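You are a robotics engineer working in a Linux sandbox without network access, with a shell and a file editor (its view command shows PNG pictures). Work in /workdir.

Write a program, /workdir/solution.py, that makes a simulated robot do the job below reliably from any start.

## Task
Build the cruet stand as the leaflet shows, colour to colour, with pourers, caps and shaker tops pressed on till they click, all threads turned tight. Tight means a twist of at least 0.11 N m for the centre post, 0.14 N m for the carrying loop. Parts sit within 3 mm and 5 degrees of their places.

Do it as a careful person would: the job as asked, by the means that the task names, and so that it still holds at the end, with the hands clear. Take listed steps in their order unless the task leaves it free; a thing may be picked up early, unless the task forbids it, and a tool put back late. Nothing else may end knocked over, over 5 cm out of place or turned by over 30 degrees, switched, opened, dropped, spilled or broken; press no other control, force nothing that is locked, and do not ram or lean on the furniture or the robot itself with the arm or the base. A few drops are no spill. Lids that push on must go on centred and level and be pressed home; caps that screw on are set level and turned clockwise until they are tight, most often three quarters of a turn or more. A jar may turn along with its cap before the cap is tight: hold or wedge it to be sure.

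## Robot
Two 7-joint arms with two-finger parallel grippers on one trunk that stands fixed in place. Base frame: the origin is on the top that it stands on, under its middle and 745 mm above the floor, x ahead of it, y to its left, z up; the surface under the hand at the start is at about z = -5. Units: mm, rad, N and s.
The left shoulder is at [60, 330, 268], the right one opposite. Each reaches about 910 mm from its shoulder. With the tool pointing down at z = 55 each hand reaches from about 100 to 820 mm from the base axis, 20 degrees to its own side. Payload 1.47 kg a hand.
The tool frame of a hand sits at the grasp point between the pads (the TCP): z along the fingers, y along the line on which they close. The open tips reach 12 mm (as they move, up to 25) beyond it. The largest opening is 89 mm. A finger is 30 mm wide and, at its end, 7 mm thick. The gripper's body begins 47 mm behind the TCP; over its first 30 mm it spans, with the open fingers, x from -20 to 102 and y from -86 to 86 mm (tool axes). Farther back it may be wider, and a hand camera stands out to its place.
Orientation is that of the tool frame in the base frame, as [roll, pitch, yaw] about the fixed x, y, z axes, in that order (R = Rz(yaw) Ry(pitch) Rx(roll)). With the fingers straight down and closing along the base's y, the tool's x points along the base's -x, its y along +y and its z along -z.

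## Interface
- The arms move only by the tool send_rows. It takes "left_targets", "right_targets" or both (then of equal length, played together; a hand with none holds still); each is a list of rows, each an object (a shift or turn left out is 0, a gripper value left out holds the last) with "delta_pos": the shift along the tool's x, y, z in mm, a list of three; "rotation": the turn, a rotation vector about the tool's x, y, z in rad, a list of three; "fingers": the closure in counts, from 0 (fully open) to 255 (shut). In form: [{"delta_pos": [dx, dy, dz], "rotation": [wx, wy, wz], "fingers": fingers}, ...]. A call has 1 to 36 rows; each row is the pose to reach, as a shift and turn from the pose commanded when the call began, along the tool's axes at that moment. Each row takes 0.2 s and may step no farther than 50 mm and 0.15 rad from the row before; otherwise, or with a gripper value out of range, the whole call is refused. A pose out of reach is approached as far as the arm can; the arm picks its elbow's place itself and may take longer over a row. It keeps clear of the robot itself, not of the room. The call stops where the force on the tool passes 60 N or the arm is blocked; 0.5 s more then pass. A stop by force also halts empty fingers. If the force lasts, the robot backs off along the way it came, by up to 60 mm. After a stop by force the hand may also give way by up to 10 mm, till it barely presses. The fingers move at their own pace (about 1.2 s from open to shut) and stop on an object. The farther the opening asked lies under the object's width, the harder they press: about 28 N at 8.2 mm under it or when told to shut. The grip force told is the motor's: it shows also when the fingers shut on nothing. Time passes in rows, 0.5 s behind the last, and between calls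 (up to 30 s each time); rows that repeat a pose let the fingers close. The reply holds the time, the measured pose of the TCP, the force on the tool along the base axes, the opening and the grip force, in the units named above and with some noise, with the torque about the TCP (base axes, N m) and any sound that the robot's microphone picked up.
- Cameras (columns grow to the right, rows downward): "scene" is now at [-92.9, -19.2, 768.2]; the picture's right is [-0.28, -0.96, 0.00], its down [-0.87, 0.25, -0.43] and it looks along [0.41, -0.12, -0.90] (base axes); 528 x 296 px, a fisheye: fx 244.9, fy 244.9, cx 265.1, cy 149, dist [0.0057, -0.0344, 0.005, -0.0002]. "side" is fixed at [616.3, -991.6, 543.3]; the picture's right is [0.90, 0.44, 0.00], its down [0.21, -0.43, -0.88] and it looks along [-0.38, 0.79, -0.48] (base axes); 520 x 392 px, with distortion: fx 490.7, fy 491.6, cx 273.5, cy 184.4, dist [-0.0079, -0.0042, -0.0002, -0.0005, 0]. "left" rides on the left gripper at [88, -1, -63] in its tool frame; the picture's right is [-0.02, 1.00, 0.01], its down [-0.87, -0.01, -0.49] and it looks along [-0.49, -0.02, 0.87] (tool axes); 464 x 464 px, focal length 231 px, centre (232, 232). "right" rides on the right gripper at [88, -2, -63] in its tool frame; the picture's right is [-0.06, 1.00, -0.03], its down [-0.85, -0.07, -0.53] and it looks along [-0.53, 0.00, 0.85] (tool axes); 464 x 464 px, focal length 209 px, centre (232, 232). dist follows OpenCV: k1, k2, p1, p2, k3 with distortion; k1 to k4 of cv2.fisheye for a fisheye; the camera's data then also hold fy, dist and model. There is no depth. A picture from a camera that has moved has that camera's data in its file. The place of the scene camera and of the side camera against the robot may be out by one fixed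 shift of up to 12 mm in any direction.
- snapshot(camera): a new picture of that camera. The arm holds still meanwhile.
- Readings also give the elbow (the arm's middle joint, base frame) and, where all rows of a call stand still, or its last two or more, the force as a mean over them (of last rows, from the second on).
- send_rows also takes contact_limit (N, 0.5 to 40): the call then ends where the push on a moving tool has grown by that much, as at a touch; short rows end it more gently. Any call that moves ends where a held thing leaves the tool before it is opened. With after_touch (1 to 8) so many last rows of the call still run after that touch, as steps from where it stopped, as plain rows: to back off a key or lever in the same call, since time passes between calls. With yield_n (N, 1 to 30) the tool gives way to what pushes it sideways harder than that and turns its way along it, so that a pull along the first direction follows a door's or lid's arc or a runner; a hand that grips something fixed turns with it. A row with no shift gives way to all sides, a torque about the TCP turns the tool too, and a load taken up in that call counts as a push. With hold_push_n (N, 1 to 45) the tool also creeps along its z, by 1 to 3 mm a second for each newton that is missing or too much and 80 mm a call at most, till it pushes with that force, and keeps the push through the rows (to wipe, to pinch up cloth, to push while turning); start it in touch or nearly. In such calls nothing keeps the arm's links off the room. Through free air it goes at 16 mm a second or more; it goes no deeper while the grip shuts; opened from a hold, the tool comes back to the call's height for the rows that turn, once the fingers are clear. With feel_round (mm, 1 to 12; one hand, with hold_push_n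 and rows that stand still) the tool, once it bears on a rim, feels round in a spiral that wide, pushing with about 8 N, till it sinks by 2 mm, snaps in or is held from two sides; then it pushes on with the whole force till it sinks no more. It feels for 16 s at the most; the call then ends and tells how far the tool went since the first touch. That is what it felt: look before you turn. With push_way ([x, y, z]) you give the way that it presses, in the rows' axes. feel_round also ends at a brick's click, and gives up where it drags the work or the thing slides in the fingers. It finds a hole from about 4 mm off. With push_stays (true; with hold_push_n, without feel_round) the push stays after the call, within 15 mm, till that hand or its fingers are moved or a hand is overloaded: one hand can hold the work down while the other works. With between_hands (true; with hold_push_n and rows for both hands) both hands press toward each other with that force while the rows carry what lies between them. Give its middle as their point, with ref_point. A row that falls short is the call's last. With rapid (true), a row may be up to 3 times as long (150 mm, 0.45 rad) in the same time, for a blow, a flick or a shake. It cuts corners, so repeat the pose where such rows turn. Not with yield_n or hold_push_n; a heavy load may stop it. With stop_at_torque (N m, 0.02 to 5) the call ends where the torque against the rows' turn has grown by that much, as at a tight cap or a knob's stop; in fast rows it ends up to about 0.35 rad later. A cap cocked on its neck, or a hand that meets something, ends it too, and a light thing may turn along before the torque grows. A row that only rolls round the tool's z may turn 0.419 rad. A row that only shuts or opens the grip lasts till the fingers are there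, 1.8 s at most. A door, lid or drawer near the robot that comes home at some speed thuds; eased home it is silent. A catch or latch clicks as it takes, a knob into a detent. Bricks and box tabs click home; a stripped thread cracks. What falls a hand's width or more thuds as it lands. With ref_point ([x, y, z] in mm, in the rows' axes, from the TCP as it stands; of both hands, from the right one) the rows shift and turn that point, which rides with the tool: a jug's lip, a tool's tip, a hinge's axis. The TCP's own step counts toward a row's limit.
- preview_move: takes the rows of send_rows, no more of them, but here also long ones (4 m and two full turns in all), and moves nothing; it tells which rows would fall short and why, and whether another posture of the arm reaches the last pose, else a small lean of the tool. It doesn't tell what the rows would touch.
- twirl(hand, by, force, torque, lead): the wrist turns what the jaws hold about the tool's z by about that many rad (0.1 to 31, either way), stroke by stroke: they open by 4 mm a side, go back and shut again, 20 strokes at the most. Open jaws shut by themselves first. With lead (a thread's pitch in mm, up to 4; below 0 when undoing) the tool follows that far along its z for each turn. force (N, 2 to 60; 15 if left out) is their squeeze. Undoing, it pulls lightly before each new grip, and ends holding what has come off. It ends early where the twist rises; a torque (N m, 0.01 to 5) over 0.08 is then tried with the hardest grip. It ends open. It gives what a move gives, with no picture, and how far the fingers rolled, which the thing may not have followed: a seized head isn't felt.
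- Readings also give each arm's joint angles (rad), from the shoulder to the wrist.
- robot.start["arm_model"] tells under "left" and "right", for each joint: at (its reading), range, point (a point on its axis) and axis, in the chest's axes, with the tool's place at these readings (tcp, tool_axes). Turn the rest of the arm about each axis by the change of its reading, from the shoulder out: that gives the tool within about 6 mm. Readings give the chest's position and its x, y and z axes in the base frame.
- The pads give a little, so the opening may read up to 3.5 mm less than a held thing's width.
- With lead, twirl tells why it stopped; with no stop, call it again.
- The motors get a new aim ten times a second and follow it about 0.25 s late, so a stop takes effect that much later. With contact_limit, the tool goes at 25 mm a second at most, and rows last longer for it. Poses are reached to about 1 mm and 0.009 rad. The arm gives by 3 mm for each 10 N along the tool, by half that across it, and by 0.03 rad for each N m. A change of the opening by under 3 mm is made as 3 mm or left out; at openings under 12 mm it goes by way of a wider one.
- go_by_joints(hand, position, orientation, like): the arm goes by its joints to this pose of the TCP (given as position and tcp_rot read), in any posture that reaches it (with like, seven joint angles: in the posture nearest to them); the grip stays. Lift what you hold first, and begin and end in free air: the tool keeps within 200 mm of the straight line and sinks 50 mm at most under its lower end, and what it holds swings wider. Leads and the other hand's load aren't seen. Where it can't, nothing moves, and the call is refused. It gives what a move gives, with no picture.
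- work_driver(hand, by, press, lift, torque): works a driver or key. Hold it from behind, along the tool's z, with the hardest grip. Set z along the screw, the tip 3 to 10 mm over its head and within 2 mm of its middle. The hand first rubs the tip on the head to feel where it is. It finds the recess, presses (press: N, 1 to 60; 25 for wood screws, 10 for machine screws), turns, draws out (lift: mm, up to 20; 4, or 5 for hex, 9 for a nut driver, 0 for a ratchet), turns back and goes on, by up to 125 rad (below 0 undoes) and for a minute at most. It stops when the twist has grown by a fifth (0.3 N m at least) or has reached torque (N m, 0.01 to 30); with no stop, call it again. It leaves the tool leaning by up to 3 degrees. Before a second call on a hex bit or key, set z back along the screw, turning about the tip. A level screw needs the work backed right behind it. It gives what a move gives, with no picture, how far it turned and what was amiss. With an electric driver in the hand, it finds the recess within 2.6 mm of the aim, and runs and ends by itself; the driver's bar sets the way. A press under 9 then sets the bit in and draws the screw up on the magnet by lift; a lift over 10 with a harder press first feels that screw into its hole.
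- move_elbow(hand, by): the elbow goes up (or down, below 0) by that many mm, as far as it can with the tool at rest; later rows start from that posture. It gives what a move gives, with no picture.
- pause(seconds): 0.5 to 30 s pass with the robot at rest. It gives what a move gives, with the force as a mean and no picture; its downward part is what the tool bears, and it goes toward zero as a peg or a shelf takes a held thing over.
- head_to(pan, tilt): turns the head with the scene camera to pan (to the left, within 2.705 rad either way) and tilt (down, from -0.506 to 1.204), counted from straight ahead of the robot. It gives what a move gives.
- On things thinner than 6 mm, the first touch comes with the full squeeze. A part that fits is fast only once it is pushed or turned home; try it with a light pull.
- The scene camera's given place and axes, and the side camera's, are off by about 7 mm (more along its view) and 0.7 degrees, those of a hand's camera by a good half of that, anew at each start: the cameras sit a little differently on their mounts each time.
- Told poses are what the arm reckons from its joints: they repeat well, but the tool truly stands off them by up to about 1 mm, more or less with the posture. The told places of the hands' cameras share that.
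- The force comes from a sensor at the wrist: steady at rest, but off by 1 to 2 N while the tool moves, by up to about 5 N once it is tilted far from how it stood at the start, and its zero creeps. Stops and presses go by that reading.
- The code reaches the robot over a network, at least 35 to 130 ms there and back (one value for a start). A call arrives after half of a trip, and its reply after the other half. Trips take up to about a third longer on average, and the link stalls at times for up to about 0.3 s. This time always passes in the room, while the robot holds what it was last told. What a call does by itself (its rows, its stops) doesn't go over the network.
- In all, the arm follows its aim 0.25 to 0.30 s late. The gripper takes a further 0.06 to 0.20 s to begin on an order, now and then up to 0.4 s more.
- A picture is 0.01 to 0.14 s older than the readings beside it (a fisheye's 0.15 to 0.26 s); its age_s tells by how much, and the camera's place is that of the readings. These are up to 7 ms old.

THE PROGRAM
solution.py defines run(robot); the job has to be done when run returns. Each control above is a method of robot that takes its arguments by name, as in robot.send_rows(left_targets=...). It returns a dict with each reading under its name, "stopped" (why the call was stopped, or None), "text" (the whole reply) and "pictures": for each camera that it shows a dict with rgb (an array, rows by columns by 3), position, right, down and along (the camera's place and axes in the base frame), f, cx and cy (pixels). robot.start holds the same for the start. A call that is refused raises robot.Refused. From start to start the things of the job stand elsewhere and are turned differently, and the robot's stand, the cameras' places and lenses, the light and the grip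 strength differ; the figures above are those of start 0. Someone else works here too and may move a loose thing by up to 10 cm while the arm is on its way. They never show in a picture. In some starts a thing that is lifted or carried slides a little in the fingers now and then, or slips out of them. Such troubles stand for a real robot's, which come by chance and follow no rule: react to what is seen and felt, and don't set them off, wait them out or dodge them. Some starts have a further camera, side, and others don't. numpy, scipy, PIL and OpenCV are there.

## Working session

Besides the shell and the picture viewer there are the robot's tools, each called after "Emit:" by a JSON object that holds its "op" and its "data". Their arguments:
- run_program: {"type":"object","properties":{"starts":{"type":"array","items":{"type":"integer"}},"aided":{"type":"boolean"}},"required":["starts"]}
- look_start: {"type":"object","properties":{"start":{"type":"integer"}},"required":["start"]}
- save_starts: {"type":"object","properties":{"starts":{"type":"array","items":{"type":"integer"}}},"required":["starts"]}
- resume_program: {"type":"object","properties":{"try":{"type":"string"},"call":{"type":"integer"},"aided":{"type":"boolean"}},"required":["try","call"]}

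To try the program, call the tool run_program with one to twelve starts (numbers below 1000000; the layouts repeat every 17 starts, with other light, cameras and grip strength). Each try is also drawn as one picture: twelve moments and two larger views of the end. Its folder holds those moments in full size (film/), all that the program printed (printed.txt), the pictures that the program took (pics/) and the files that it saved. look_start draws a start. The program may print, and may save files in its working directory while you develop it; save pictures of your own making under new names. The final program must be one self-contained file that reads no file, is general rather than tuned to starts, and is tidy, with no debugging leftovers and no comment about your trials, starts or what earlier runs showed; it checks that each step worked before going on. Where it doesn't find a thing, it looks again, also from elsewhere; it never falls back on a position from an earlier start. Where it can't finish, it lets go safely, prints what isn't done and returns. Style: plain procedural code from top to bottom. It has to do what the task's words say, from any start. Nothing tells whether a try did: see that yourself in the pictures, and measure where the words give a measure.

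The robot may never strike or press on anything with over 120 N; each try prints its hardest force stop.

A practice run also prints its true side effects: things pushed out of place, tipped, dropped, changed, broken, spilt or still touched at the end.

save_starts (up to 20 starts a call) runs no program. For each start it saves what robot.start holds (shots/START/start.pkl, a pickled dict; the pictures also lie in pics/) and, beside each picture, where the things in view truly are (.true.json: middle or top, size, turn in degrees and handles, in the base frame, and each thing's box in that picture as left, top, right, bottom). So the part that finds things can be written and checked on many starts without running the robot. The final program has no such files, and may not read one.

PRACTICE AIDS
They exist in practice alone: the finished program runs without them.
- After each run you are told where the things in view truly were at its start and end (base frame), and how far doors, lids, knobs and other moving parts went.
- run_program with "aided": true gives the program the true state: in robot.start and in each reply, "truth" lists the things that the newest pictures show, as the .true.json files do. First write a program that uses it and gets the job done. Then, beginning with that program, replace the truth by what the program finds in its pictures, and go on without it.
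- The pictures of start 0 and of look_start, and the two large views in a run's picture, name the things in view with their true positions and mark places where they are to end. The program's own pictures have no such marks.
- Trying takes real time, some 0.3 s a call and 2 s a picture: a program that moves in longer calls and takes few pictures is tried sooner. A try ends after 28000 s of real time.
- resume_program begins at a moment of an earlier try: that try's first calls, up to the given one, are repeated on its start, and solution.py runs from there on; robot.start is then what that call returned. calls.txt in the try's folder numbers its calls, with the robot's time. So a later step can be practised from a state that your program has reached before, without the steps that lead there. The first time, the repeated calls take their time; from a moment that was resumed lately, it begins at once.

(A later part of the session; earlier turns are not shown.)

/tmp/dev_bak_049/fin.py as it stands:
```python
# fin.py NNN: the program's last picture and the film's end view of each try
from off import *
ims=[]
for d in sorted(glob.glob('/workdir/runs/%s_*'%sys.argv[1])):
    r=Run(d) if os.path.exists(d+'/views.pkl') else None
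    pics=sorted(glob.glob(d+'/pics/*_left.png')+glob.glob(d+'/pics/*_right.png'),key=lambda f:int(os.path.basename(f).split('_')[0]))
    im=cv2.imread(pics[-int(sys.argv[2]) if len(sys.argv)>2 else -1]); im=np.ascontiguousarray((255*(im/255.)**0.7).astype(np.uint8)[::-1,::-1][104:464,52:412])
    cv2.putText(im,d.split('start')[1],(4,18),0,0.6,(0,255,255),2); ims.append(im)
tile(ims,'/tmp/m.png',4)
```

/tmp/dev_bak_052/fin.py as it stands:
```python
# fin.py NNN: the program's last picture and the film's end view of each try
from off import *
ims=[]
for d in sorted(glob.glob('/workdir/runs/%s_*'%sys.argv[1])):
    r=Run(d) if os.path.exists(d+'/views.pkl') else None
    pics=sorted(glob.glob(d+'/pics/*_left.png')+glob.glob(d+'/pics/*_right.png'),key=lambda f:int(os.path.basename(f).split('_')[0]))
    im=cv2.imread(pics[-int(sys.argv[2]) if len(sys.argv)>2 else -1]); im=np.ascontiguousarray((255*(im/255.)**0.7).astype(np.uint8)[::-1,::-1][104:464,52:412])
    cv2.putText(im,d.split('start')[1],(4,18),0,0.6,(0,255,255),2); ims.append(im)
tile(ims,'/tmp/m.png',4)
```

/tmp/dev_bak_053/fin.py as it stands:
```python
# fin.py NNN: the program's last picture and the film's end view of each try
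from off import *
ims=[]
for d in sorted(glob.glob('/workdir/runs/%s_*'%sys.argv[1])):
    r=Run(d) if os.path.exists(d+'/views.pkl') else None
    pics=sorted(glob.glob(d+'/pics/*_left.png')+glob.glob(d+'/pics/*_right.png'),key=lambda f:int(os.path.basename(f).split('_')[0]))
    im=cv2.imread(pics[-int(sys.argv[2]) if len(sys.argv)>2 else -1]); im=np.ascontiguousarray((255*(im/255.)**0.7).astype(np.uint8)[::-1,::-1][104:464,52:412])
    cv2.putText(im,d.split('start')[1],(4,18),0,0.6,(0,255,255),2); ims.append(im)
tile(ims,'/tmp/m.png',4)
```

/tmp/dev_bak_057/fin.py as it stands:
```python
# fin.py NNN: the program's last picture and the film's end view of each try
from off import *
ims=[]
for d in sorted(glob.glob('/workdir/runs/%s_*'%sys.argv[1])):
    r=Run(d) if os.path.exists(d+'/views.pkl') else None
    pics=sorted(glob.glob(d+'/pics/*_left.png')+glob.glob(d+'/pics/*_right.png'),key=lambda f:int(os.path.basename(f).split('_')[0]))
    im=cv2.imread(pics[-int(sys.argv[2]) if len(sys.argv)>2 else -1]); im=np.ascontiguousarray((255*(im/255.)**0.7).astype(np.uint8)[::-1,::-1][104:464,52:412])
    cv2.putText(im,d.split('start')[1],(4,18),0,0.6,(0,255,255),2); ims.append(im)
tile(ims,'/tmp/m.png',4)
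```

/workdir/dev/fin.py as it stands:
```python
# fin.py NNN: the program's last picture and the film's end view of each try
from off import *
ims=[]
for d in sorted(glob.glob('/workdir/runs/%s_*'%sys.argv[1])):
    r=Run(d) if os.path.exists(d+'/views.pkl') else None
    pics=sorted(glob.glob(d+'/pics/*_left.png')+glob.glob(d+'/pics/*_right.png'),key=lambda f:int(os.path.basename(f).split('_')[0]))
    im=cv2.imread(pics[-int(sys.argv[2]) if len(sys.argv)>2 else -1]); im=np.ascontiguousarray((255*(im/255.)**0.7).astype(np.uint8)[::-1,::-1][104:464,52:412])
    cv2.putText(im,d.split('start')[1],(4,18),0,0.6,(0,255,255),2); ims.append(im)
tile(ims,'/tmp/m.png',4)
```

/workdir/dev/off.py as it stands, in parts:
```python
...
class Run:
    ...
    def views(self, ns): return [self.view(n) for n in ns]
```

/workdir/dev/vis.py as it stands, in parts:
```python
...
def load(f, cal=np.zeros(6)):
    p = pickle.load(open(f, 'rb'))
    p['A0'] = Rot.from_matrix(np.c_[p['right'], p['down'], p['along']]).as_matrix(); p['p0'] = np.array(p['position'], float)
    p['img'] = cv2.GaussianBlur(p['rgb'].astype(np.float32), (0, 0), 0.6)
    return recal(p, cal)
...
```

View /workdir/runs/058_start400/film.png

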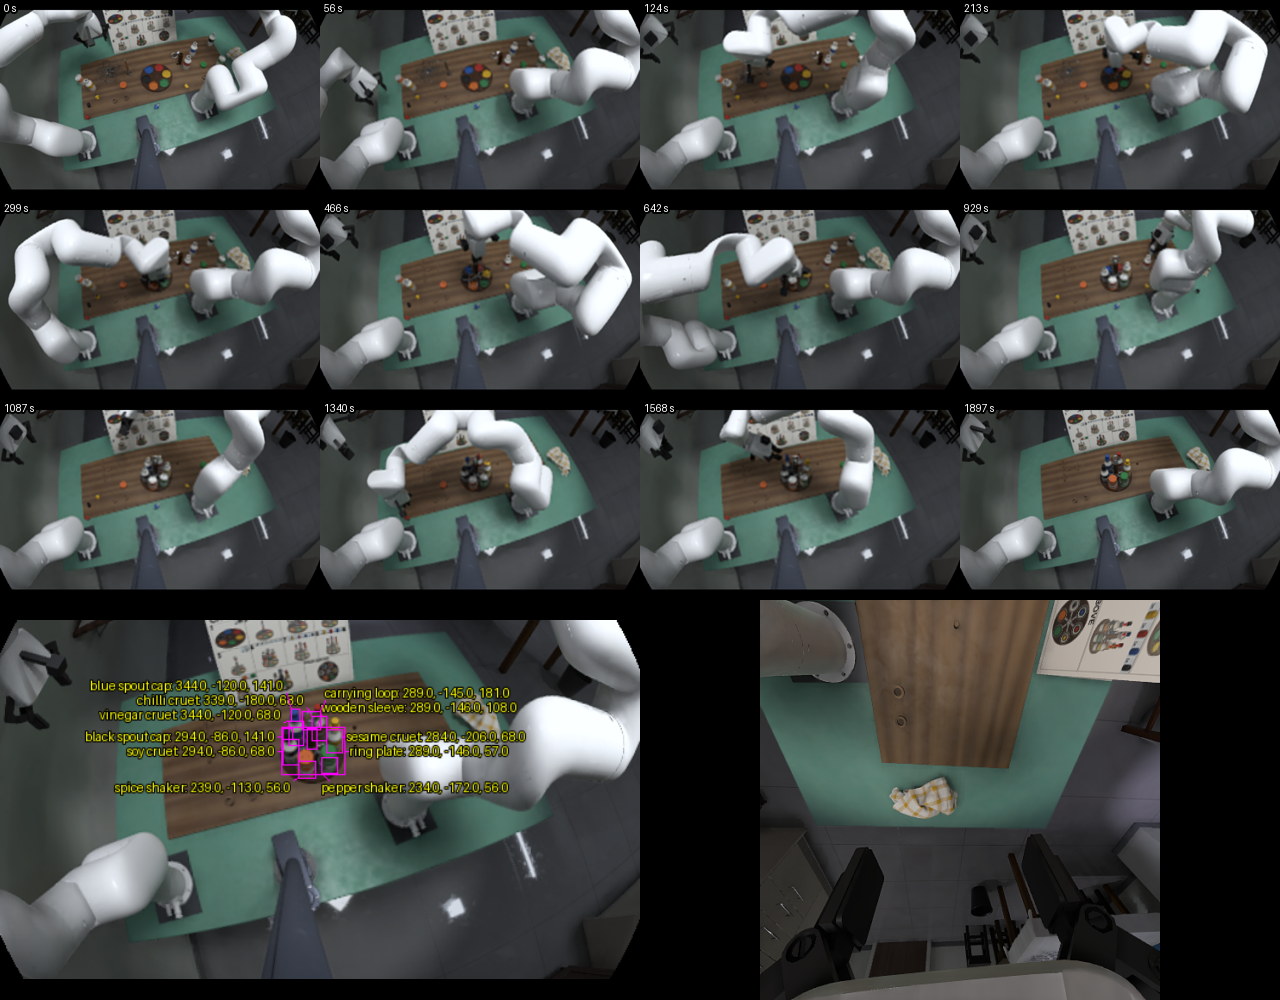

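```bash
cd /workdir; for s in 400 401 407 411; do echo "== $s"; ls runs/058_start$s/pics | wc -l; ls -l --time-style=full-iso runs/058_start$s/pics | sed -n '2p;$p'; cat runs/058_start$s/printed.txt; done; ls -l --time-style=full-iso runs/058_*/printed.txt runs/058_*/solution.py | awk '{print $7,$9}'; cd dev; python fin.py 058 1
```

```text
== 400
466
-rw-r--r-- 1 agent agent    194 1970-01-01 00:00:00.000000000 +0000 000_left.json
-rw-r--r-- 1 agent agent 301315 1970-01-01 00:00:00.000000000 +0000 998_left.png
The cruet stand is built.
== 401
54
-rw-r--r-- 1 agent agent    195 1970-01-01 00:00:00.000000000 +0000 000_left.json
-rw-r--r-- 1 agent agent 237482 1970-01-01 00:00:00.000000000 +0000 061_right.png
== 407
62
-rw-r--r-- 1 agent agent    194 1970-01-01 00:00:00.000000000 +0000 000_left.json
-rw-r--r-- 1 agent agent 351403 1970-01-01 00:00:00.000000000 +0000 074_right.png
== 411
482
-rw-r--r-- 1 agent agent    194 1970-01-01 00:00:00.000000000 +0000 000_left.json
-rw-r--r-- 1 agent agent 228474 1970-01-01 00:00:00.000000000 +0000 999_right.png
The cruet stand is built.
01:06:35.534637333 runs/058_start400/printed.txt
00:08:17.781891704 runs/058_start400/solution.py
00:08:51.877061481 runs/058_start401/printed.txt
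00:08:51.563842110 runs/058_start401/solution.py
01:06:07.030636291 runs/058_start402/printed.txt
00:08:54.456568518 runs/058_start402/solution.py
01:04:46.802633359 runs/058_start403/printed.txt
00:08:32.815616008 runs/058_start403/solution.py
01:01:31.822626232 runs/058_start404/printed.txt
00:08:17.594800165 runs/058_start404/solution.py
01:03:55.470631483 runs/058_start405/printed.txt
00:08:32.862948975 runs/058_start405/solution.py
01:03:12.298629905 runs/058_start406/printed.txt
00:08:17.324985331 runs/058_start406/solution.py
00:08:33.472483258 runs/058_start407/printed.txt
00:08:33.155817397 runs/058_start407/solution.py
01:02:55.494629291 runs/058_start408/printed.txt
00:08:55.189304804 runs/058_start408/solution.py
01:04:52.258633558 runs/058_start409/printed.txt
00:08:53.297392867 runs/058_start409/solution.py
01:06:58.994638190 runs/058_start410/printed.txt
00:08:16.816395961 runs/058_start410/solution.py
01:11:12.326647449 runs/058_start411/printed.txt
00:08:34.491448058 runs/058_start411/solution.py
```

View /tmp/m.png

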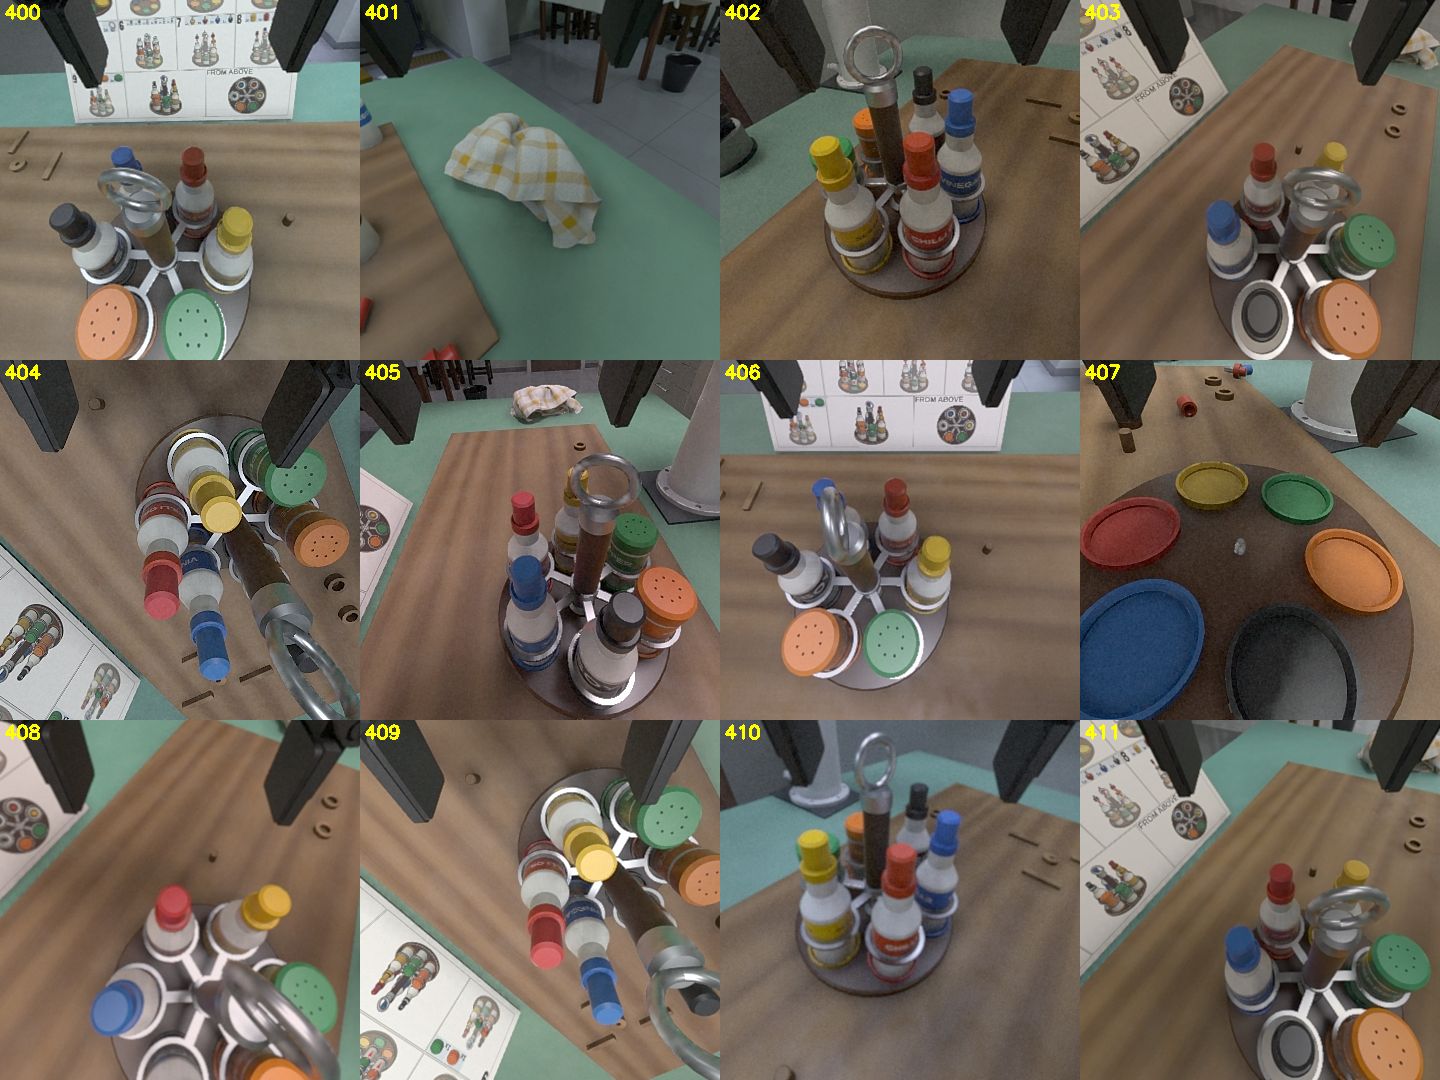

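```bash
cd /workdir; head -c 1500 runs/058_start400/calls.txt; echo; grep -c . runs/058_start400/calls.txt; awk '{print $4}' runs/058_start400/calls.txt | sort | uniq -c | sort -rn | head; grep -ai "heard\|snap\b\|thud\|left the" runs/058_*/calls.txt | head
```

```text
1 2.1 s go_by_joints
2 2.1 s snapshot
3 7.5 s go_by_joints
4 7.6 s snapshot
5 9.7 s go_by_joints
6 14.4 s go_by_joints
7 14.5 s snapshot
8 17.0 s go_by_joints
9 17.0 s snapshot
10 18.7 s go_by_joints
11 18.8 s snapshot
12 21.4 s go_by_joints
13 21.4 s snapshot
14 23.0 s go_by_joints
15 23.1 s snapshot
16 25.3 s go_by_joints
17 30.4 s go_by_joints
18 30.4 s snapshot
19 32.8 s go_by_joints
20 32.8 s snapshot
21 34.7 s go_by_joints
22 34.7 s snapshot
23 37.4 s go_by_joints
24 37.5 s snapshot
25 39.7 s go_by_joints
26 39.8 s snapshot
27 42.8 s go_by_joints
28 42.8 s snapshot
29 44.9 s go_by_joints
30 45.0 s snapshot
31 46.4 s go_by_joints
32 46.5 s snapshot
33 49.3 s go_by_joints
34 49.4 s snapshot
35 51.9 s go_by_joints
36 54.2 s go_by_joints
37 54.2 s snapshot
38 56.0 s go_by_joints
39 56.0 s snapshot
40 58.5 s go_by_joints
41 58.6 s snapshot
42 60.8 s go_by_joints
43 60.9 s snapshot
44 64.9 s go_by_joints
45 66.6 s go_by_joints
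46 66.6 s snapshot
47 68.9 s go_by_joints
48 69.0 s snapshot
49 71.3 s go_by_joints
50 71.4 s snapshot
51 103.5 s go_by_joints
52 106.3 s go_by_joints
53 106.4 s snapshot
54 109.4 s go_by_joints
55 109.5 s snapshot
56 112.3 s go_by_joints
57 114.1 s go_by_joints
58 114.2 s snapshot
59 116.3 s go_by_joints
60 116.4 s snapshot
61 121.0 s go_by_joints
62 122.0 s go_by_joints
63 124.3 s snapshot
64 126.3 s go_by_joints
65 126.7 s snapshot
66 129.8 s go_by_joints
67 130.1 s snapshot
68 134.4 s send_rows
69 135.7 s go_by_joints
70 137.0 s go_by_joints
71 137.
1024
    438 send_rows
    357 go_by_joints
    229 snapshot
```

```bash
cd /workdir/dev; cat devlog.py | head -60; cat > /tmp/a.py <<'EOF'
import pickle,glob,re,numpy as np
for d in sorted(glob.glob('/workdir/runs/049_*')):
    f=open(d+'/views.pkl','rb'); rows=[]
    try:
        while True:
            v=pickle.load(f)
            t=v.get('truth') if isinstance(v,dict) else None
            if t: rows.append((v.get('n'),t))
    except EOFError: pass
    print(d,len(rows)); 
    if rows: print(str(rows[-1])[:600]); break
EOF
python - < /tmp/a.py
```

```text
import time as _time, sys as _sys, pickle as _pickle, copy as _copy  # DEV
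np.set_printoptions(suppress=True, linewidth=250, precision=2)  # DEV
_LOG = {'n': 0, 't0': _time.time()}  # DEV


def log(*a):  # DEV
    if 'f' not in _LOG:  # DEV
        _LOG['f'] = open('log.txt', 'w')  # DEV
    a = [round(float(x), 2) if isinstance(x, (float, np.floating)) else x for x in a]  # DEV
    print('[%.1f %d]' % (W.get('reply', {}).get('t', 0), _time.time() - _LOG['t0']), *a, file=_LOG['f'], flush=True)  # DEV


def log_reply(hand, r, aim):  # DEV
    skip = ('t:', 'left_', 'right_', 'chest', 'head ', 'stops so far', 'left joints allow', 'right joints allow')  # DEV
    p, R = tool_pose(hand)  # DEV
    log('   .', hand, p, 'e', None if aim is None else p - aim[0], 'F', force(hand), 'T', np.array(r[hand + '_wrist_torque']), 'w', opening(hand), r[hand + '_grip_force'], *[l for l in r['text'].split('\n') if not l.startswith(skip)])  # DEV


def keep(view, picture, truth=None):  # DEV
    _LOG['n'] += 1  # DEV
    view['n'] = _LOG['n']  # DEV
    state = {k: W[k] for k in W if k not in ('robot', 'reply', 'arm', 'views')}  # DEV
    state['reply'] = {k: v for k, v in W['reply'].items() if k not in ('pictures', 'text', 'arm_model')}  # DEV
    with open('views.pkl', 'ab') as f:  # DEV
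        _pickle.dump(dict(hand=view['hand'], picture={k: v for k, v in picture.items() if k != 'rgb'}, state=state, truth=truth), f)  # DEV
    log('   snap', _LOG['n'], view['hand'])  # DEV
/workdir/runs/049_start146 207
(None, [{'name': 'ring plate', 'centre': [342.0, -191.0, 55.0], 'size': [171.0, 153.0, 12.0], 'yaw': 34.0, 'tilt': 0, 'foot_top_z': [49.0, 61.0]}, {'name': 'wooden sleeve', 'centre': [343.0, -191.0, 106.0], 'size': [24.0, 23.0, 89.0], 'yaw': -13.0, 'tilt': 0, 'foot_top_z': [61.0, 150.0]}, {'name': 'soy cruet', 'centre': [340.0, -132.0, 66.0], 'size': [40.0, 40.0, 102.0], 'yaw': -151.0, 'tilt': 0, 'foot_top_z': [15.0, 117.0]}, {'name': 'vinegar cruet', 'centre': [392.0, -159.0, 66.0], 'size': [40.0, 40.0, 102.0], 'yaw': 143.0, 'tilt': 0, 'foot_top_z': [15.0, 117.0]}, {'name': 'chilli cruet', 'c
```

```bash
cd /workdir/dev; cat > /tmp/a.py <<'EOF'
import pickle,glob,re,numpy as np
for d in sorted(glob.glob('/workdir/runs/049_*')+glob.glob('/workdir/runs/038_*')):
    f=open(d+'/views.pkl','rb'); rows=[]
    try:
        while True:
            v=pickle.load(f)
            if v['truth'] and 'loop' in v['state']['done']: rows.append({t['name']:t for t in v['truth']})
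    except EOFError: pass
    out=[]
    for n in ('centre post','carrying loop','ring plate'):
        y=[r[n]['yaw'] for r in rows if n in r]
        out.append('%s %s->%s'%(n.split()[1],y[0],y[-1]) if y else '-')
    last={}
    for r in rows: last.update(r)
    print(d[-12:],*out,'| max tilt',max((t['tilt'],n) for n,t in rows[-1].items()))
EOF
python - < /tmp/a.py
```

```text
038_start117 post -96.0->-96.0 loop -159.0->-159.0 plate -93.0->-94.0 | max tilt (0, 'wooden sleeve')
038_start122 post 42.0->43.0 loop -148.0->-147.0 plate 91.0->92.0 | max tilt (0, 'wooden sleeve')
038_start140 post -103.0->-103.0 loop -22.0->-21.0 plate -91.0->-91.0 | max tilt (0, 'wooden sleeve')
038_start141 post -112.0->-112.0 loop -22.0->-22.0 plate 87.0->87.0 | max tilt (0, 'wooden sleeve')
038_start142 post -53.0->-53.0 loop -155.0->-155.0 plate 31.0->31.0 | max tilt (0, 'wooden sleeve')
038_start143 post 170.0->170.0 loop -88.0->-88.0 plate -34.0->-34.0 | max tilt (0, 'wooden sleeve')
038_start144 post 154.0->154.0 loop -175.0->-175.0 plate 91.0->92.0 | max tilt (0, 'wooden sleeve')
038_start145 post -10.0->-8.0 loop -95.0->-93.0 plate -96.0->-94.0 | max tilt (0, 'wooden sleeve')
038_start146 post 71.0->71.0 loop 29.0->29.0 plate 49.0->49.0 | max tilt (90, 'red pourer')
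038_start147 post -129.0->-129.0 loop -143.0->-142.0 plate 83.0->83.0 | max tilt (0, 'wooden sleeve')
038_start148 post 142.0->142.0 loop -165.0->-165.0 plate -146.0->-146.0 | max tilt (0, 'wooden sleeve')
038_start149 post 19.0->19.0 loop -146.0->-145.0 plate 155.0->155.0 | max tilt (0, 'wooden sleeve')
049_start146 post 60.0->59.0 loop -43.0->-44.0 plate 35.0->34.0 | max tilt (0, 'wooden sleeve')
049_start150 post -164.0->-164.0 loop -11.0->-10.0 plate -32.0->-31.0 | max tilt (0, 'wooden sleeve')
049_start151 post -96.0->-95.0 loop -150.0->-150.0 plate -96.0->-96.0 | max tilt (0, 'wooden sleeve')
049_start152 post 26.0->26.0 loop -47.0->-47.0 plate -36.0->-36.0 | max tilt (0, 'wooden sleeve')
049_start153 post -148.0->-148.0 loop -18.0->-17.0 plate -86.0->-86.0 | max tilt (0, 'wooden sleeve')
049_start154 post 24.0->24.0 loop -21.0->-21.0 plate 34.0->34.0 | max tilt (0, 'wooden sleeve')
049_start155 post -36.0->-36.0 loop -103.0->-102.0 plate -99.0->-98.0 | max tilt (0, 'wooden sleeve')
049_start156 post 48.0->49.0 loop -112.0->-111.0 plate 92.0->94.0 | max tilt (0, 'wooden sleeve')
049_start157 post -105.0->-105.0 loop -27.0->-27.0 plate -91.0->-91.0 | max tilt (0, 'wooden sleeve')
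049_start158 post -121.0->-121.0 loop -58.0->-58.0 plate 27.0->27.0 | max tilt (0, 'wooden sleeve')
049_start159 post -79.0->-79.0 loop -180.0->-180.0 plate -29.0->-29.0 | max tilt (0, 'wooden sleeve')
049_start160 post 143.0->143.0 loop 148.0->148.0 plate -34.0->-33.0 | max tilt (0, 'wooden sleeve')
```

Emit:
{"op": "run_program", "data": {"starts": [401,407,412,413,414,415,416,418,420,424], "aided": false}}

```text
start 401: the program ran to its end; ended at 1492 s after 935 calls; force stops 0; side effects: none; picture: runs/059_start401/film.png
truly, at the start (base frame, mm): ring plate middle [449.0, 74.0, 17.0], turned 111.0 degrees; wooden sleeve middle [508.0, -188.0, 48.0], turned -56.0 degrees; soy cruet middle [380.0, -565.0, 54.0], turned -11.0 degrees; vinegar cruet middle [564.0, -590.0, 54.0], turned 141.0 degrees; chilli cruet middle [321.0, 174.0, 54.0], turned -93.0 degrees; sesame cruet middle [664.0, -431.0, 15.0], turned -84.0 degrees; pepper shaker middle [461.0, -378.0, 42.0], turned 100.0 degrees; spice shaker middle [439.0, 239.0, 42.0], turned 138.0 degrees; centre post middle [384.0, -31.0, 74.0], turned 97.0 degrees; carrying loop middle [348.0, -375.0, 12.0], turned 39.0 degrees; black pourer middle [216.0, 5.0, 15.0], turned 156.0 degrees; black spout cap middle [208.0, 124.0, 12.0], turned -179.0 degrees; blue pourer middle [241.0, -453.0, 15.0], turned 81.0 degrees; blue spout cap middle [260.0, 93.0, 12.0], turned 129.0 degrees; red pourer middle [242.0, -605.0, 15.0], turned -35.0 degrees; red spout cap middle [312.0, -561.0, 12.0], turned 162.0 degrees
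truly, at the end (base frame, mm): ring plate middle [342.0, -193.0, 55.0], turned 34.0 degrees; wooden sleeve middle [342.0, -194.0, 106.0], turned -54.0 degrees; soy cruet middle [338.0, -133.0, 66.0], turned -119.0 degrees; vinegar cruet middle [393.0, -160.0, 66.0], turned -105.0 degrees; chilli cruet middle [397.0, -221.0, 66.0], turned 43.0 degrees; sesame cruet middle [347.0, -253.0, 66.0], turned 69.0 degrees; pepper shaker middle [293.0, -228.0, 54.0], turned -31.0 degrees; spice shaker middle [288.0, -167.0, 54.0], turned 24.0 degrees; centre post middle [342.0, -194.0, 87.0], turned 66.0 degrees; carrying loop middle [342.0, -194.0, 179.0], turned 6.0 degrees; black pourer middle [338.0, -133.0, 126.0], turned 175.0 degrees; black spout cap middle [338.0, -133.0, 139.0], turned 58.0 degrees; blue pourer middle [393.0, -160.0, 126.0], turned 65.0 degrees; blue spout cap middle [393.0, -160.0, 139.0], turned 68.0 degrees; red pourer middle [397.0, -221.0, 126.0], turned -55.0 degrees; red spout cap middle [397.0, -221.0, 139.0], turned -82.0 degrees
The cruet stand is built.

start 407: the program ran to its end; ended at 1906 s after 1262 calls; force stops 0; side effects: none; picture: runs/059_start407/film.png
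truly, at the start (base frame, mm): ring plate middle [461.0, 69.0, 20.0], turned 46.0 degrees; wooden sleeve middle [311.0, -375.0, 51.0], turned 161.0 degrees; soy cruet middle [465.0, -487.0, 57.0], turned 105.0 degrees; vinegar cruet middle [315.0, -526.0, 57.0], turned -11.0 degrees; chilli cruet middle [354.0, 260.0, 57.0], turned 112.0 degrees; sesame cruet middle [317.0, 189.0, 57.0], turned 104.0 degrees; pepper shaker middle [440.0, -427.0, 45.0], turned -27.0 degrees; spice shaker middle [380.0, -485.0, 45.0], turned 44.0 degrees; centre post middle [344.0, -9.0, 78.0], turned 82.0 degrees; carrying loop middle [455.0, -220.0, 15.0], turned 63.0 degrees; black spout cap middle [157.0, 261.0, 7.0], turned -59.0 degrees; blue pourer middle [179.0, 51.0, 19.0], turned -96.0 degrees; blue spout cap middle [84.0, -566.0, 7.0], turned 99.0 degrees; red pourer middle [125.0, -522.0, 19.0], turned 140.0 degrees; red spout cap middle [247.0, -390.0, 16.0], turned -106.0 degrees; yellow pourer middle [121.0, 78.0, 11.0], turned 136.0 degrees
truly, at the end (base frame, mm): ring plate middle [281.0, -171.0, 58.0], turned -36.0 degrees; wooden sleeve middle [281.0, -172.0, 109.0], turned -150.0 degrees; soy cruet middle [287.0, -112.0, 69.0], turned -117.0 degrees; vinegar cruet middle [336.0, -147.0, 69.0], turned 49.0 degrees; chilli cruet middle [330.0, -207.0, 69.0], turned 55.0 degrees; sesame cruet middle [275.0, -232.0, 69.0], turned 50.0 degrees; pepper shaker middle [227.0, -196.0, 57.0], turned -67.0 degrees; spice shaker middle [232.0, -137.0, 57.0], turned 54.0 degrees; centre post middle [281.0, -172.0, 90.0], turned 36.0 degrees; carrying loop middle [281.0, -172.0, 182.0], turned -126.0 degrees; black pourer middle [287.0, -112.0, 129.0], turned 89.0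 degrees; black spout cap middle [287.0, -112.0, 142.0], turned -31.0 degrees; blue pourer middle [336.0, -147.0, 129.0], turned 53.0 degrees; blue spout cap middle [336.0, -147.0, 142.0], turned -87.0 degrees; red pourer middle [330.0, -207.0, 129.0], turned 158.0 degrees; red spout cap middle [330.0, -207.0, 142.0], turned 31.0 degrees
The cruet stand is built.

start 412: the program ran to its end; ended at 1387 s after 849 calls; force stops 0; side effects: none; picture: runs/059_start412/film.png
truly, at the start (base frame, mm): ring plate middle [505.0, 198.0, 13.0], turned -100.0 degrees; wooden sleeve middle [512.0, -247.0, 47.0], turned 76.0 degrees; soy cruet middle [519.0, -426.0, 54.0], turned 120.0 degrees; vinegar cruet middle [370.0, 258.0, 54.0], turned -82.0 degrees; chilli cruet middle [319.0, 117.0, 54.0], turned 40.0 degrees; sesame cruet middle [521.0, -606.0, 54.0], turned -12.0 degrees; pepper shaker middle [520.0, -324.0, 42.0], turned 175.0 degrees; spice shaker middle [445.0, -602.0, 42.0], turned -179.0 degrees; centre post middle [379.0, -24.0, 74.0], turned -117.0 degrees; carrying loop middle [493.0, -126.0, 12.0], turned 34.0 degrees; black pourer middle [133.0, -470.0, 7.0], turned 131.0 degrees; black spout cap middle [95.0, 111.0, 4.0], turned -32.0 degrees; blue pourer middle [146.0, -46.0, 7.0], turned 101.0 degrees; blue spout cap middle [195.0, -578.0, 12.0], turned 101.0 degrees; red pourer middle [205.0, -526.0, 15.0], turned 61.0 degrees; red spout cap middle [88.0, 225.0, 4.0], turned -96.0 degrees
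truly, at the end (base frame, mm): ring plate middle [318.0, -156.0, 55.0], turned -91.0 degrees; wooden sleeve middle [319.0, -155.0, 105.0], turned 58.0 degrees; soy cruet middle [319.0, -96.0, 66.0], turned -114.0 degrees; vinegar cruet middle [371.0, -128.0, 66.0], turned -54.0 degrees; chilli cruet middle [368.0, -186.0, 66.0], turned 101.0 degrees; sesame cruet middle [317.0, -217.0, 66.0], turned -101.0 degrees; pepper shaker middle [266.0, -184.0, 54.0], turned -55.0 degrees; spice shaker middle [266.0, -125.0, 54.0], turned -138.0 degrees; centre post middle [318.0, -156.0, 86.0], turned -150.0 degrees; carrying loop middle [318.0, -156.0, 178.0], turned -63.0 degrees; black pourer middle [319.0, -96.0, 125.0], turned 110.0 degrees; black spout cap middle [319.0, -96.0, 138.0], turned 45.0 degrees; blue pourer middle [371.0, -128.0, 125.0], turned 50.0 degrees; blue spout cap middle [371.0, -128.0, 138.0], turned 53.0 degrees; red pourer middle [368.0, -186.0, 125.0], turned -29.0 degrees; red spout cap middle [368.0, -186.0, 138.0], turned 39.0 degrees
The cruet stand is built.

start 413: the program ran to its end; ended at 1622 s after 1075 calls; force stops 0; side effects: none; picture: runs/059_start413/film.png
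truly, at the start (base frame, mm): ring plate middle [521.0, 523.0, 8.0], turned 145.0 degrees; wooden sleeve middle [524.0, 183.0, 43.0], turned -19.0 degrees; soy cruet middle [463.0, -35.0, 49.0], turned -61.0 degrees; vinegar cruet middle [397.0, 595.0, 49.0], turned -64.0 degrees; chilli cruet middle [356.0, -241.0, 49.0], turned -68.0 degrees; sesame cruet middle [457.0, -287.0, 49.0], turned 74.0 degrees; pepper shaker middle [354.0, 541.0, 37.0], turned -158.0 degrees; spice shaker middle [540.0, -237.0, 37.0], turned -15.0 degrees; centre post middle [397.0, 324.0, 70.0], turned -78.0 degrees; carrying loop middle [504.0, 235.0, 7.0], turned -106.0 degrees; black pourer middle [313.0, 334.0, 11.0], turned 64.0 degrees; black spout cap middle [202.0, -172.0, 8.0], turned -144.0 degrees; blue pourer middle [203.0, -231.0, 11.0], turned 162.0 degrees; blue spout cap middle [284.0, 495.0, 8.0], turned -144.0 degrees; red pourer middle [57.0, -109.0, 3.0], turned -145.0 degrees; red spout cap middle [135.0, 468.0, 0.0], turned 77.0 degrees
truly, at the end (base frame, mm): ring plate middle [353.0, 159.0, 50.0], turned 25.0 degrees; wooden sleeve middle [353.0, 158.0, 101.0], turned -49.0 degrees; soy cruet middle [358.0, 218.0, 61.0], turned 131.0 degrees; vinegar cruet middle [407.0, 183.0, 61.0], turned -56.0 degrees; chilli cruet middle [402.0, 124.0, 61.0], turned -180.0 degrees; sesame cruet middle [348.0, 98.0, 61.0], turned 52.0 degrees; pepper shaker middle [298.0, 132.0, 49.0], turned 122.0 degrees; spice shaker middle [303.0, 193.0, 49.0], turned 100.0 degrees; centre post middle [353.0, 158.0, 82.0], turned -123.0 degrees; carrying loop middle [353.0, 158.0, 174.0], turned -11.0 degrees; black pourer middle [358.0, 218.0, 121.0], turned 17.0 degrees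; black spout cap middle [358.0, 218.0, 134.0], turned 43.0 degrees; blue pourer middle [407.0, 183.0, 121.0], turned -65.0 degrees; blue spout cap middle [407.0, 183.0, 134.0], turned 59.0 degrees; red pourer middle [402.0, 124.0, 121.0], turned -75.0 degrees; red spout cap middle [402.0, 124.0, 134.0], turned -75.0 degrees
The cruet stand is built.

start 414: the program ran to its end; ended at 1338 s after 858 calls; force stops 0; side effects: none; picture: runs/059_start414/film.png
truly, at the start (base frame, mm): ring plate middle [462.0, 125.0, 16.0], turned 65.0 degrees; wooden sleeve middle [460.0, -274.0, 47.0], turned -74.0 degrees; soy cruet middle [479.0, -551.0, 53.0], turned -125.0 degrees; vinegar cruet middle [328.0, -394.0, 53.0], turned -117.0 degrees; chilli cruet middle [498.0, -384.0, 53.0], turned -54.0 degrees; sesame cruet middle [423.0, -312.0, 53.0], turned 159.0 degrees; pepper shaker middle [345.0, 305.0, 41.0], turned 2.0 degrees; spice shaker middle [418.0, 245.0, 41.0], turned -36.0 degrees; centre post middle [378.0, -20.0, 74.0], turned -65.0 degrees; carrying loop middle [518.0, -130.0, 11.0], turned -14.0 degrees; black pourer middle [279.0, -516.0, 15.0], turned -127.0 degrees; blue pourer middle [279.0, 41.0, 15.0], turned 142.0 degrees; blue spout cap middle [147.0, -412.0, 4.0], turned -70.0 degrees; red pourer middle [258.0, 98.0, 15.0], turned -66.0 degrees; red spout cap middle [267.0, 233.0, 12.0], turned -36.0 degrees; yellow pourer middle [266.0, -442.0, 15.0], turned 78.0 degrees
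truly, at the end (base frame, mm): ring plate middle [326.0, -138.0, 54.0], turned 30.0 degrees; wooden sleeve middle [325.0, -138.0, 105.0], turned -95.0 degrees; soy cruet middle [326.0, -78.0, 65.0], turned -116.0 degrees; vinegar cruet middle [377.0, -109.0, 65.0], turned -8.0 degrees; chilli cruet middle [378.0, -168.0, 65.0], turned -65.0 degrees; sesame cruet middle [325.0, -199.0, 65.0], turned 35.0 degrees; pepper shaker middle [274.0, -168.0, 53.0], turned -103.0 degrees; spice shaker middle [273.0, -108.0, 53.0], turned -155.0 degrees; centre post middle [326.0, -138.0, 86.0], turned -81.0 degrees; carrying loop middle [326.0, -138.0, 178.0], turned -157.0 degrees; black pourer middle [326.0, -78.0, 125.0], turned -1.0 degrees; black spout cap middle [326.0, -78.0, 138.0], turned 116.0 degrees; blue pourer middle [377.0, -109.0, 125.0], turned 81.0 degrees; blue spout cap middle [377.0, -109.0, 138.0], turned 70.0 degrees; red pourer middle [378.0, -168.0, 125.0], turned -65.0 degrees; red spout cap middle [378.0, -168.0, 138.0], turned 35.0 degrees
The cruet stand is built.

start 415: the program ran to its end; ended at 1473 s after 900 calls; force stops 0; side effects: none; picture: runs/059_start415/film.png
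truly, at the start (base frame, mm): ring plate middle [459.0, 323.0, 16.0], turned 24.0 degrees; wooden sleeve middle [354.0, -163.0, 46.0], turned 74.0 degrees; soy cruet middle [421.0, -167.0, 53.0], turned 15.0 degrees; vinegar cruet middle [442.0, 460.0, 53.0], turned 101.0 degrees; chilli cruet middle [500.0, -262.0, 53.0], turned -66.0 degrees; sesame cruet middle [332.0, 348.0, 53.0], turned -50.0 degrees; pepper shaker middle [349.0, -357.0, 41.0], turned 137.0 degrees; spice shaker middle [388.0, -232.0, 41.0], turned 63.0 degrees; centre post middle [353.0, 189.0, 73.0], turned -173.0 degrees; carrying loop middle [460.0, 118.0, 11.0], turned -79.0 degrees; black pourer middle [189.0, -326.0, 14.0], turned -131.0 degrees; black spout cap middle [253.0, 406.0, 11.0], turned -98.0 degrees; blue pourer middle [87.0, 223.0, 6.0], turned 74.0 degrees; blue spout cap middle [101.0, -215.0, 3.0], turned -90.0 degrees; red pourer middle [210.0, -392.0, 14.0], turned -150.0 degrees; red spout cap middle [211.0, 386.0, 11.0], turned 112.0 degrees
truly, at the end (base frame, mm): ring plate middle [316.0, 34.0, 54.0], turned -33.0 degrees; wooden sleeve middle [316.0, 34.0, 104.0], turned 62.0 degrees; soy cruet middle [320.0, 95.0, 65.0], turned 68.0 degrees; vinegar cruet middle [370.0, 61.0, 65.0], turned 103.0 degrees; chilli cruet middle [367.0, 2.0, 65.0], turned -105.0 degrees; sesame cruet middle [312.0, -26.0, 65.0], turned 152.0 degrees; pepper shaker middle [262.0, 7.0, 53.0], turned -19.0 degrees; spice shaker middle [265.0, 67.0, 53.0], turned -162.0 degrees; centre post middle [316.0, 34.0, 85.0], turned 171.0 degrees; carrying loop middle [316.0, 34.0, 177.0], turned 146.0 degrees; black pourer middle [320.0, 95.0, 124.0], turned -34.0 degrees; black spout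 cap middle [320.0, 95.0, 137.0], turned 44.0 degrees; blue pourer middle [370.0, 61.0, 124.0], turned 66.0 degrees; blue spout cap middle [370.0, 61.0, 137.0], turned 60.0 degrees; red pourer middle [367.0, 2.0, 124.0], turned -46.0 degrees; red spout cap middle [367.0, 2.0, 137.0], turned -11.0 degrees
The cruet stand is built.

start 416: the program ran to its end; ended at 1493 s after 926 calls; force stops 0; side effects: none; picture: runs/059_start416/film.png
truly, at the start (base frame, mm): ring plate middle [448.0, 137.0, 21.0], turned -117.0 degrees; wooden sleeve middle [443.0, -79.0, 53.0], turned -69.0 degrees; soy cruet middle [363.0, -499.0, 59.0], turned -80.0 degrees; vinegar cruet middle [332.0, -568.0, 59.0], turned 10.0 degrees; chilli cruet middle [281.0, 105.0, 59.0], turned 94.0 degrees; sesame cruet middle [419.0, -623.0, 59.0], turned -41.0 degrees; pepper shaker middle [332.0, 222.0, 47.0], turned 150.0 degrees; spice shaker middle [399.0, -367.0, 47.0], turned -73.0 degrees; centre post middle [315.0, -62.0, 79.0], turned -119.0 degrees; carrying loop middle [304.0, -382.0, 17.0], turned 139.0 degrees; black pourer middle [159.0, -18.0, 20.0], turned 43.0 degrees; black spout cap middle [121.0, 206.0, 17.0], turned -18.0 degrees; blue pourer middle [248.0, -610.0, 20.0], turned 95.0 degrees; blue spout cap middle [182.0, -414.0, 17.0], turned 162.0 degrees; red pourer middle [233.0, -550.0, 20.0], turned -40.0 degrees; red spout cap middle [77.0, 72.0, 9.0], turned 13.0 degrees
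truly, at the end (base frame, mm): ring plate middle [273.0, -183.0, 60.0], turned 91.0 degrees; wooden sleeve middle [274.0, -182.0, 111.0], turned -56.0 degrees; soy cruet middle [273.0, -122.0, 71.0], turned -53.0 degrees; vinegar cruet middle [325.0, -150.0, 71.0], turned 111.0 degrees; chilli cruet middle [327.0, -210.0, 71.0], turned 140.0 degrees; sesame cruet middle [275.0, -241.0, 71.0], turned -93.0 degrees; pepper shaker middle [222.0, -215.0, 59.0], turned 78.0 degrees; spice shaker middle [220.0, -153.0, 59.0], turned 77.0 degrees; centre post middle [274.0, -182.0, 92.0], turned 160.0 degrees; carrying loop middle [274.0, -182.0, 184.0], turned -146.0 degrees; black pourer middle [273.0, -122.0, 131.0], turned 63.0 degrees; black spout cap middle [273.0, -122.0, 144.0], turned 16.0 degrees; blue pourer middle [325.0, -150.0, 131.0], turned 83.0 degrees; blue spout cap middle [325.0, -150.0, 144.0], turned -6.0 degrees; red pourer middle [327.0, -210.0, 131.0], turned -59.0 degrees; red spout cap middle [327.0, -210.0, 144.0], turned 22.0 degrees
The cruet stand is built.

start 418: the program ran to its end; ended at 2072 s after 968 calls; force stops 0; side effects: none; picture: runs/059_start418/film.png
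truly, at the start (base frame, mm): ring plate middle [449.0, 75.0, 17.0], turned 111.0 degrees; wooden sleeve middle [508.0, -188.0, 48.0], turned -56.0 degrees; soy cruet middle [380.0, -565.0, 54.0], turned -11.0 degrees; vinegar cruet middle [564.0, -589.0, 54.0], turned 141.0 degrees; chilli cruet middle [321.0, 174.0, 54.0], turned -93.0 degrees; sesame cruet middle [655.0, -400.0, 15.0], turned -80.0 degrees; pepper shaker middle [461.0, -378.0, 42.0], turned 100.0 degrees; spice shaker middle [439.0, 239.0, 42.0], turned 138.0 degrees; centre post middle [384.0, -31.0, 74.0], turned 97.0 degrees; carrying loop middle [348.0, -375.0, 12.0], turned 39.0 degrees; black pourer middle [216.0, 5.0, 15.0], turned 156.0 degrees; black spout cap middle [208.0, 124.0, 12.0], turned -179.0 degrees; blue pourer middle [241.0, -453.0, 15.0], turned 81.0 degrees; blue spout cap middle [260.0, 93.0, 12.0], turned 129.0 degrees; red pourer middle [242.0, -605.0, 15.0], turned -35.0 degrees; red spout cap middle [312.0, -561.0, 12.0], turned 162.0 degrees
truly, at the end (base frame, mm): ring plate middle [343.0, -195.0, 55.0], turned 34.0 degrees; wooden sleeve middle [343.0, -194.0, 106.0], turned -22.0 degrees; soy cruet middle [339.0, -135.0, 66.0], turned -114.0 degrees; vinegar cruet middle [392.0, -161.0, 66.0], turned 142.0 degrees; chilli cruet middle [396.0, -219.0, 66.0], turned 35.0 degrees; sesame cruet middle [655.0, -400.0, 15.0], turned -80.0 degrees; pepper shaker middle [294.0, -227.0, 54.0], turned -33.0 degrees; spice shaker middle [289.0, -167.0, 54.0], turned 24.0 degrees; centre post middle [343.0, -194.0, 87.0], turned 55.0 degrees; carrying loop middle [343.0, -194.0, 179.0], turned 6.0 degrees; black pourer middle [339.0, -135.0, 126.0], turned 174.0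 degrees; black spout cap middle [339.0, -135.0, 139.0], turned 45.0 degrees; blue pourer middle [392.0, -161.0, 126.0], turned 63.0 degrees; blue spout cap middle [392.0, -161.0, 139.0], turned 57.0 degrees; red pourer middle [396.0, -219.0, 126.0], turned -66.0 degrees; red spout cap middle [396.0, -219.0, 139.0], turned -103.0 degrees
Not done: yellow cruet, yellow pourer, yellow cap

start 420: the program ran to its end; ended at 1648 s after 1075 calls; force stops 0; side effects: none; picture: runs/059_start420/film.png
truly, at the start (base frame, mm): ring plate middle [457.0, 140.0, 14.0], turned -156.0 degrees; wooden sleeve middle [480.0, -91.0, 45.0], turned -35.0 degrees; soy cruet middle [361.0, 387.0, 12.0], turned 7.0 degrees; vinegar cruet middle [667.0, -431.0, 12.0], turned 94.0 degrees; chilli cruet middle [435.0, 251.0, 51.0], turned -126.0 degrees; sesame cruet middle [488.0, -565.0, 51.0], turned -158.0 degrees; pepper shaker middle [538.0, -323.0, 39.0], turned -154.0 degrees; spice shaker middle [491.0, -470.0, 39.0], turned -3.0 degrees; centre post middle [371.0, 30.0, 72.0], turned 153.0 degrees; carrying loop middle [508.0, -251.0, 9.0], turned 16.0 degrees; black pourer middle [116.0, -515.0, 5.0], turned -64.0 degrees; black spout cap middle [117.0, 169.0, 2.0], turned -76.0 degrees; blue pourer middle [119.0, 23.0, 5.0], turned -73.0 degrees; blue spout cap middle [332.0, -448.0, 10.0], turned -11.0 degrees; red pourer middle [167.0, -581.0, 5.0], turned 166.0 degrees; red spout cap middle [211.0, 189.0, 10.0], turned -50.0 degrees
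truly, at the end (base frame, mm): ring plate middle [337.0, -132.0, 52.0], turned -146.0 degrees; wooden sleeve middle [337.0, -131.0, 103.0], turned -7.0 degrees; soy cruet middle [333.0, -71.0, 63.0], turned 145.0 degrees; vinegar cruet middle [386.0, -97.0, 63.0], turned -58.0 degrees; chilli cruet middle [390.0, -158.0, 63.0], turned -175.0 degrees; sesame cruet middle [341.0, -190.0, 63.0], turned 48.0 degrees; pepper shaker middle [288.0, -164.0, 51.0], turned 39.0 degrees; spice shaker middle [283.0, -104.0, 51.0], turned 133.0 degrees; centre post middle [337.0, -131.0, 84.0], turned 160.0 degrees; carrying loop middle [337.0, -131.0, 176.0], turned -137.0 degrees; black pourer middle [333.0, -71.0, 123.0], turned 90.0 degrees; black spout cap middle [333.0, -71.0, 136.0], turned 43.0 degrees; blue pourer middle [386.0, -97.0, 123.0], turned -9.0 degrees; blue spout cap middle [386.0, -97.0, 136.0], turned -41.0 degrees; red pourer middle [390.0, -158.0, 123.0], turned -55.0 degrees; red spout cap middle [390.0, -158.0, 136.0], turned -57.0 degrees
The cruet stand is built.

start 424: the program ran to its end; ended at 1785 s after 1172 calls; force stops 0; side effects: cruets pepper broken; picture: runs/059_start424/film.png
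truly, at the start (base frame, mm): ring plate middle [461.0, 69.0, 20.0], turned 46.0 degrees; wooden sleeve middle [311.0, -376.0, 51.0], turned 161.0 degrees; soy cruet middle [465.0, -487.0, 57.0], turned 105.0 degrees; vinegar cruet middle [315.0, -526.0, 57.0], turned -11.0 degrees; chilli cruet middle [354.0, 260.0, 57.0], turned 112.0 degrees; sesame cruet middle [317.0, 189.0, 57.0], turned 104.0 degrees; pepper shaker middle [440.0, -427.0, 45.0], turned -27.0 degrees; spice shaker middle [380.0, -485.0, 45.0], turned 44.0 degrees; centre post middle [344.0, -9.0, 78.0], turned 82.0 degrees; carrying loop middle [455.0, -220.0, 15.0], turned 63.0 degrees; black spout cap middle [162.0, 242.0, 7.0], turned 121.0 degrees; blue pourer middle [180.0, 51.0, 19.0], turned -97.0 degrees; blue spout cap middle [78.0, -575.0, 7.0], turned 99.0 degrees; red pourer middle [125.0, -522.0, 19.0], turned 139.0 degrees; red spout cap middle [246.0, -390.0, 16.0], turned -106.0 degrees; yellow pourer middle [121.0, 78.0, 11.0], turned 136.0 degrees
truly, at the end (base frame, mm): ring plate middle [281.0, -170.0, 58.0], turned -35.0 degrees; wooden sleeve middle [279.0, -170.0, 109.0], turned -159.0 degrees; soy cruet middle [286.0, -110.0, 69.0], turned -157.0 degrees; vinegar cruet middle [335.0, -145.0, 69.0], turned 86.0 degrees; chilli cruet middle [330.0, -205.0, 69.0], turned 65.0 degrees; sesame cruet middle [274.0, -231.0, 69.0], turned -51.0 degrees; pepper shaker middle [7327.0, -7926.0, -60749.0], turned 22.0 degrees; spice shaker middle [231.0, -135.0, 57.0], turned 145.0 degrees; centre post middle [280.0, -170.0, 90.0], turned 30.0 degrees; carrying loop middle [280.0, -170.0, 182.0], turned -35.0 degrees; black spout cap middle [286.0, -110.0, 142.0], turned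 -50.0 degrees; blue pourer middle [335.0, -145.0, 129.0], turned 53.0 degrees; blue spout cap middle [335.0, -145.0, 142.0], turned -36.0 degrees; red pourer middle [330.0, -205.0, 129.0], turned -45.0 degrees; red spout cap middle [330.0, -205.0, 142.0], turned 33.0 degrees; yellow pourer middle [274.0, -231.0, 129.0], turned -26.0 degrees
Not done: green shaker, green top
```

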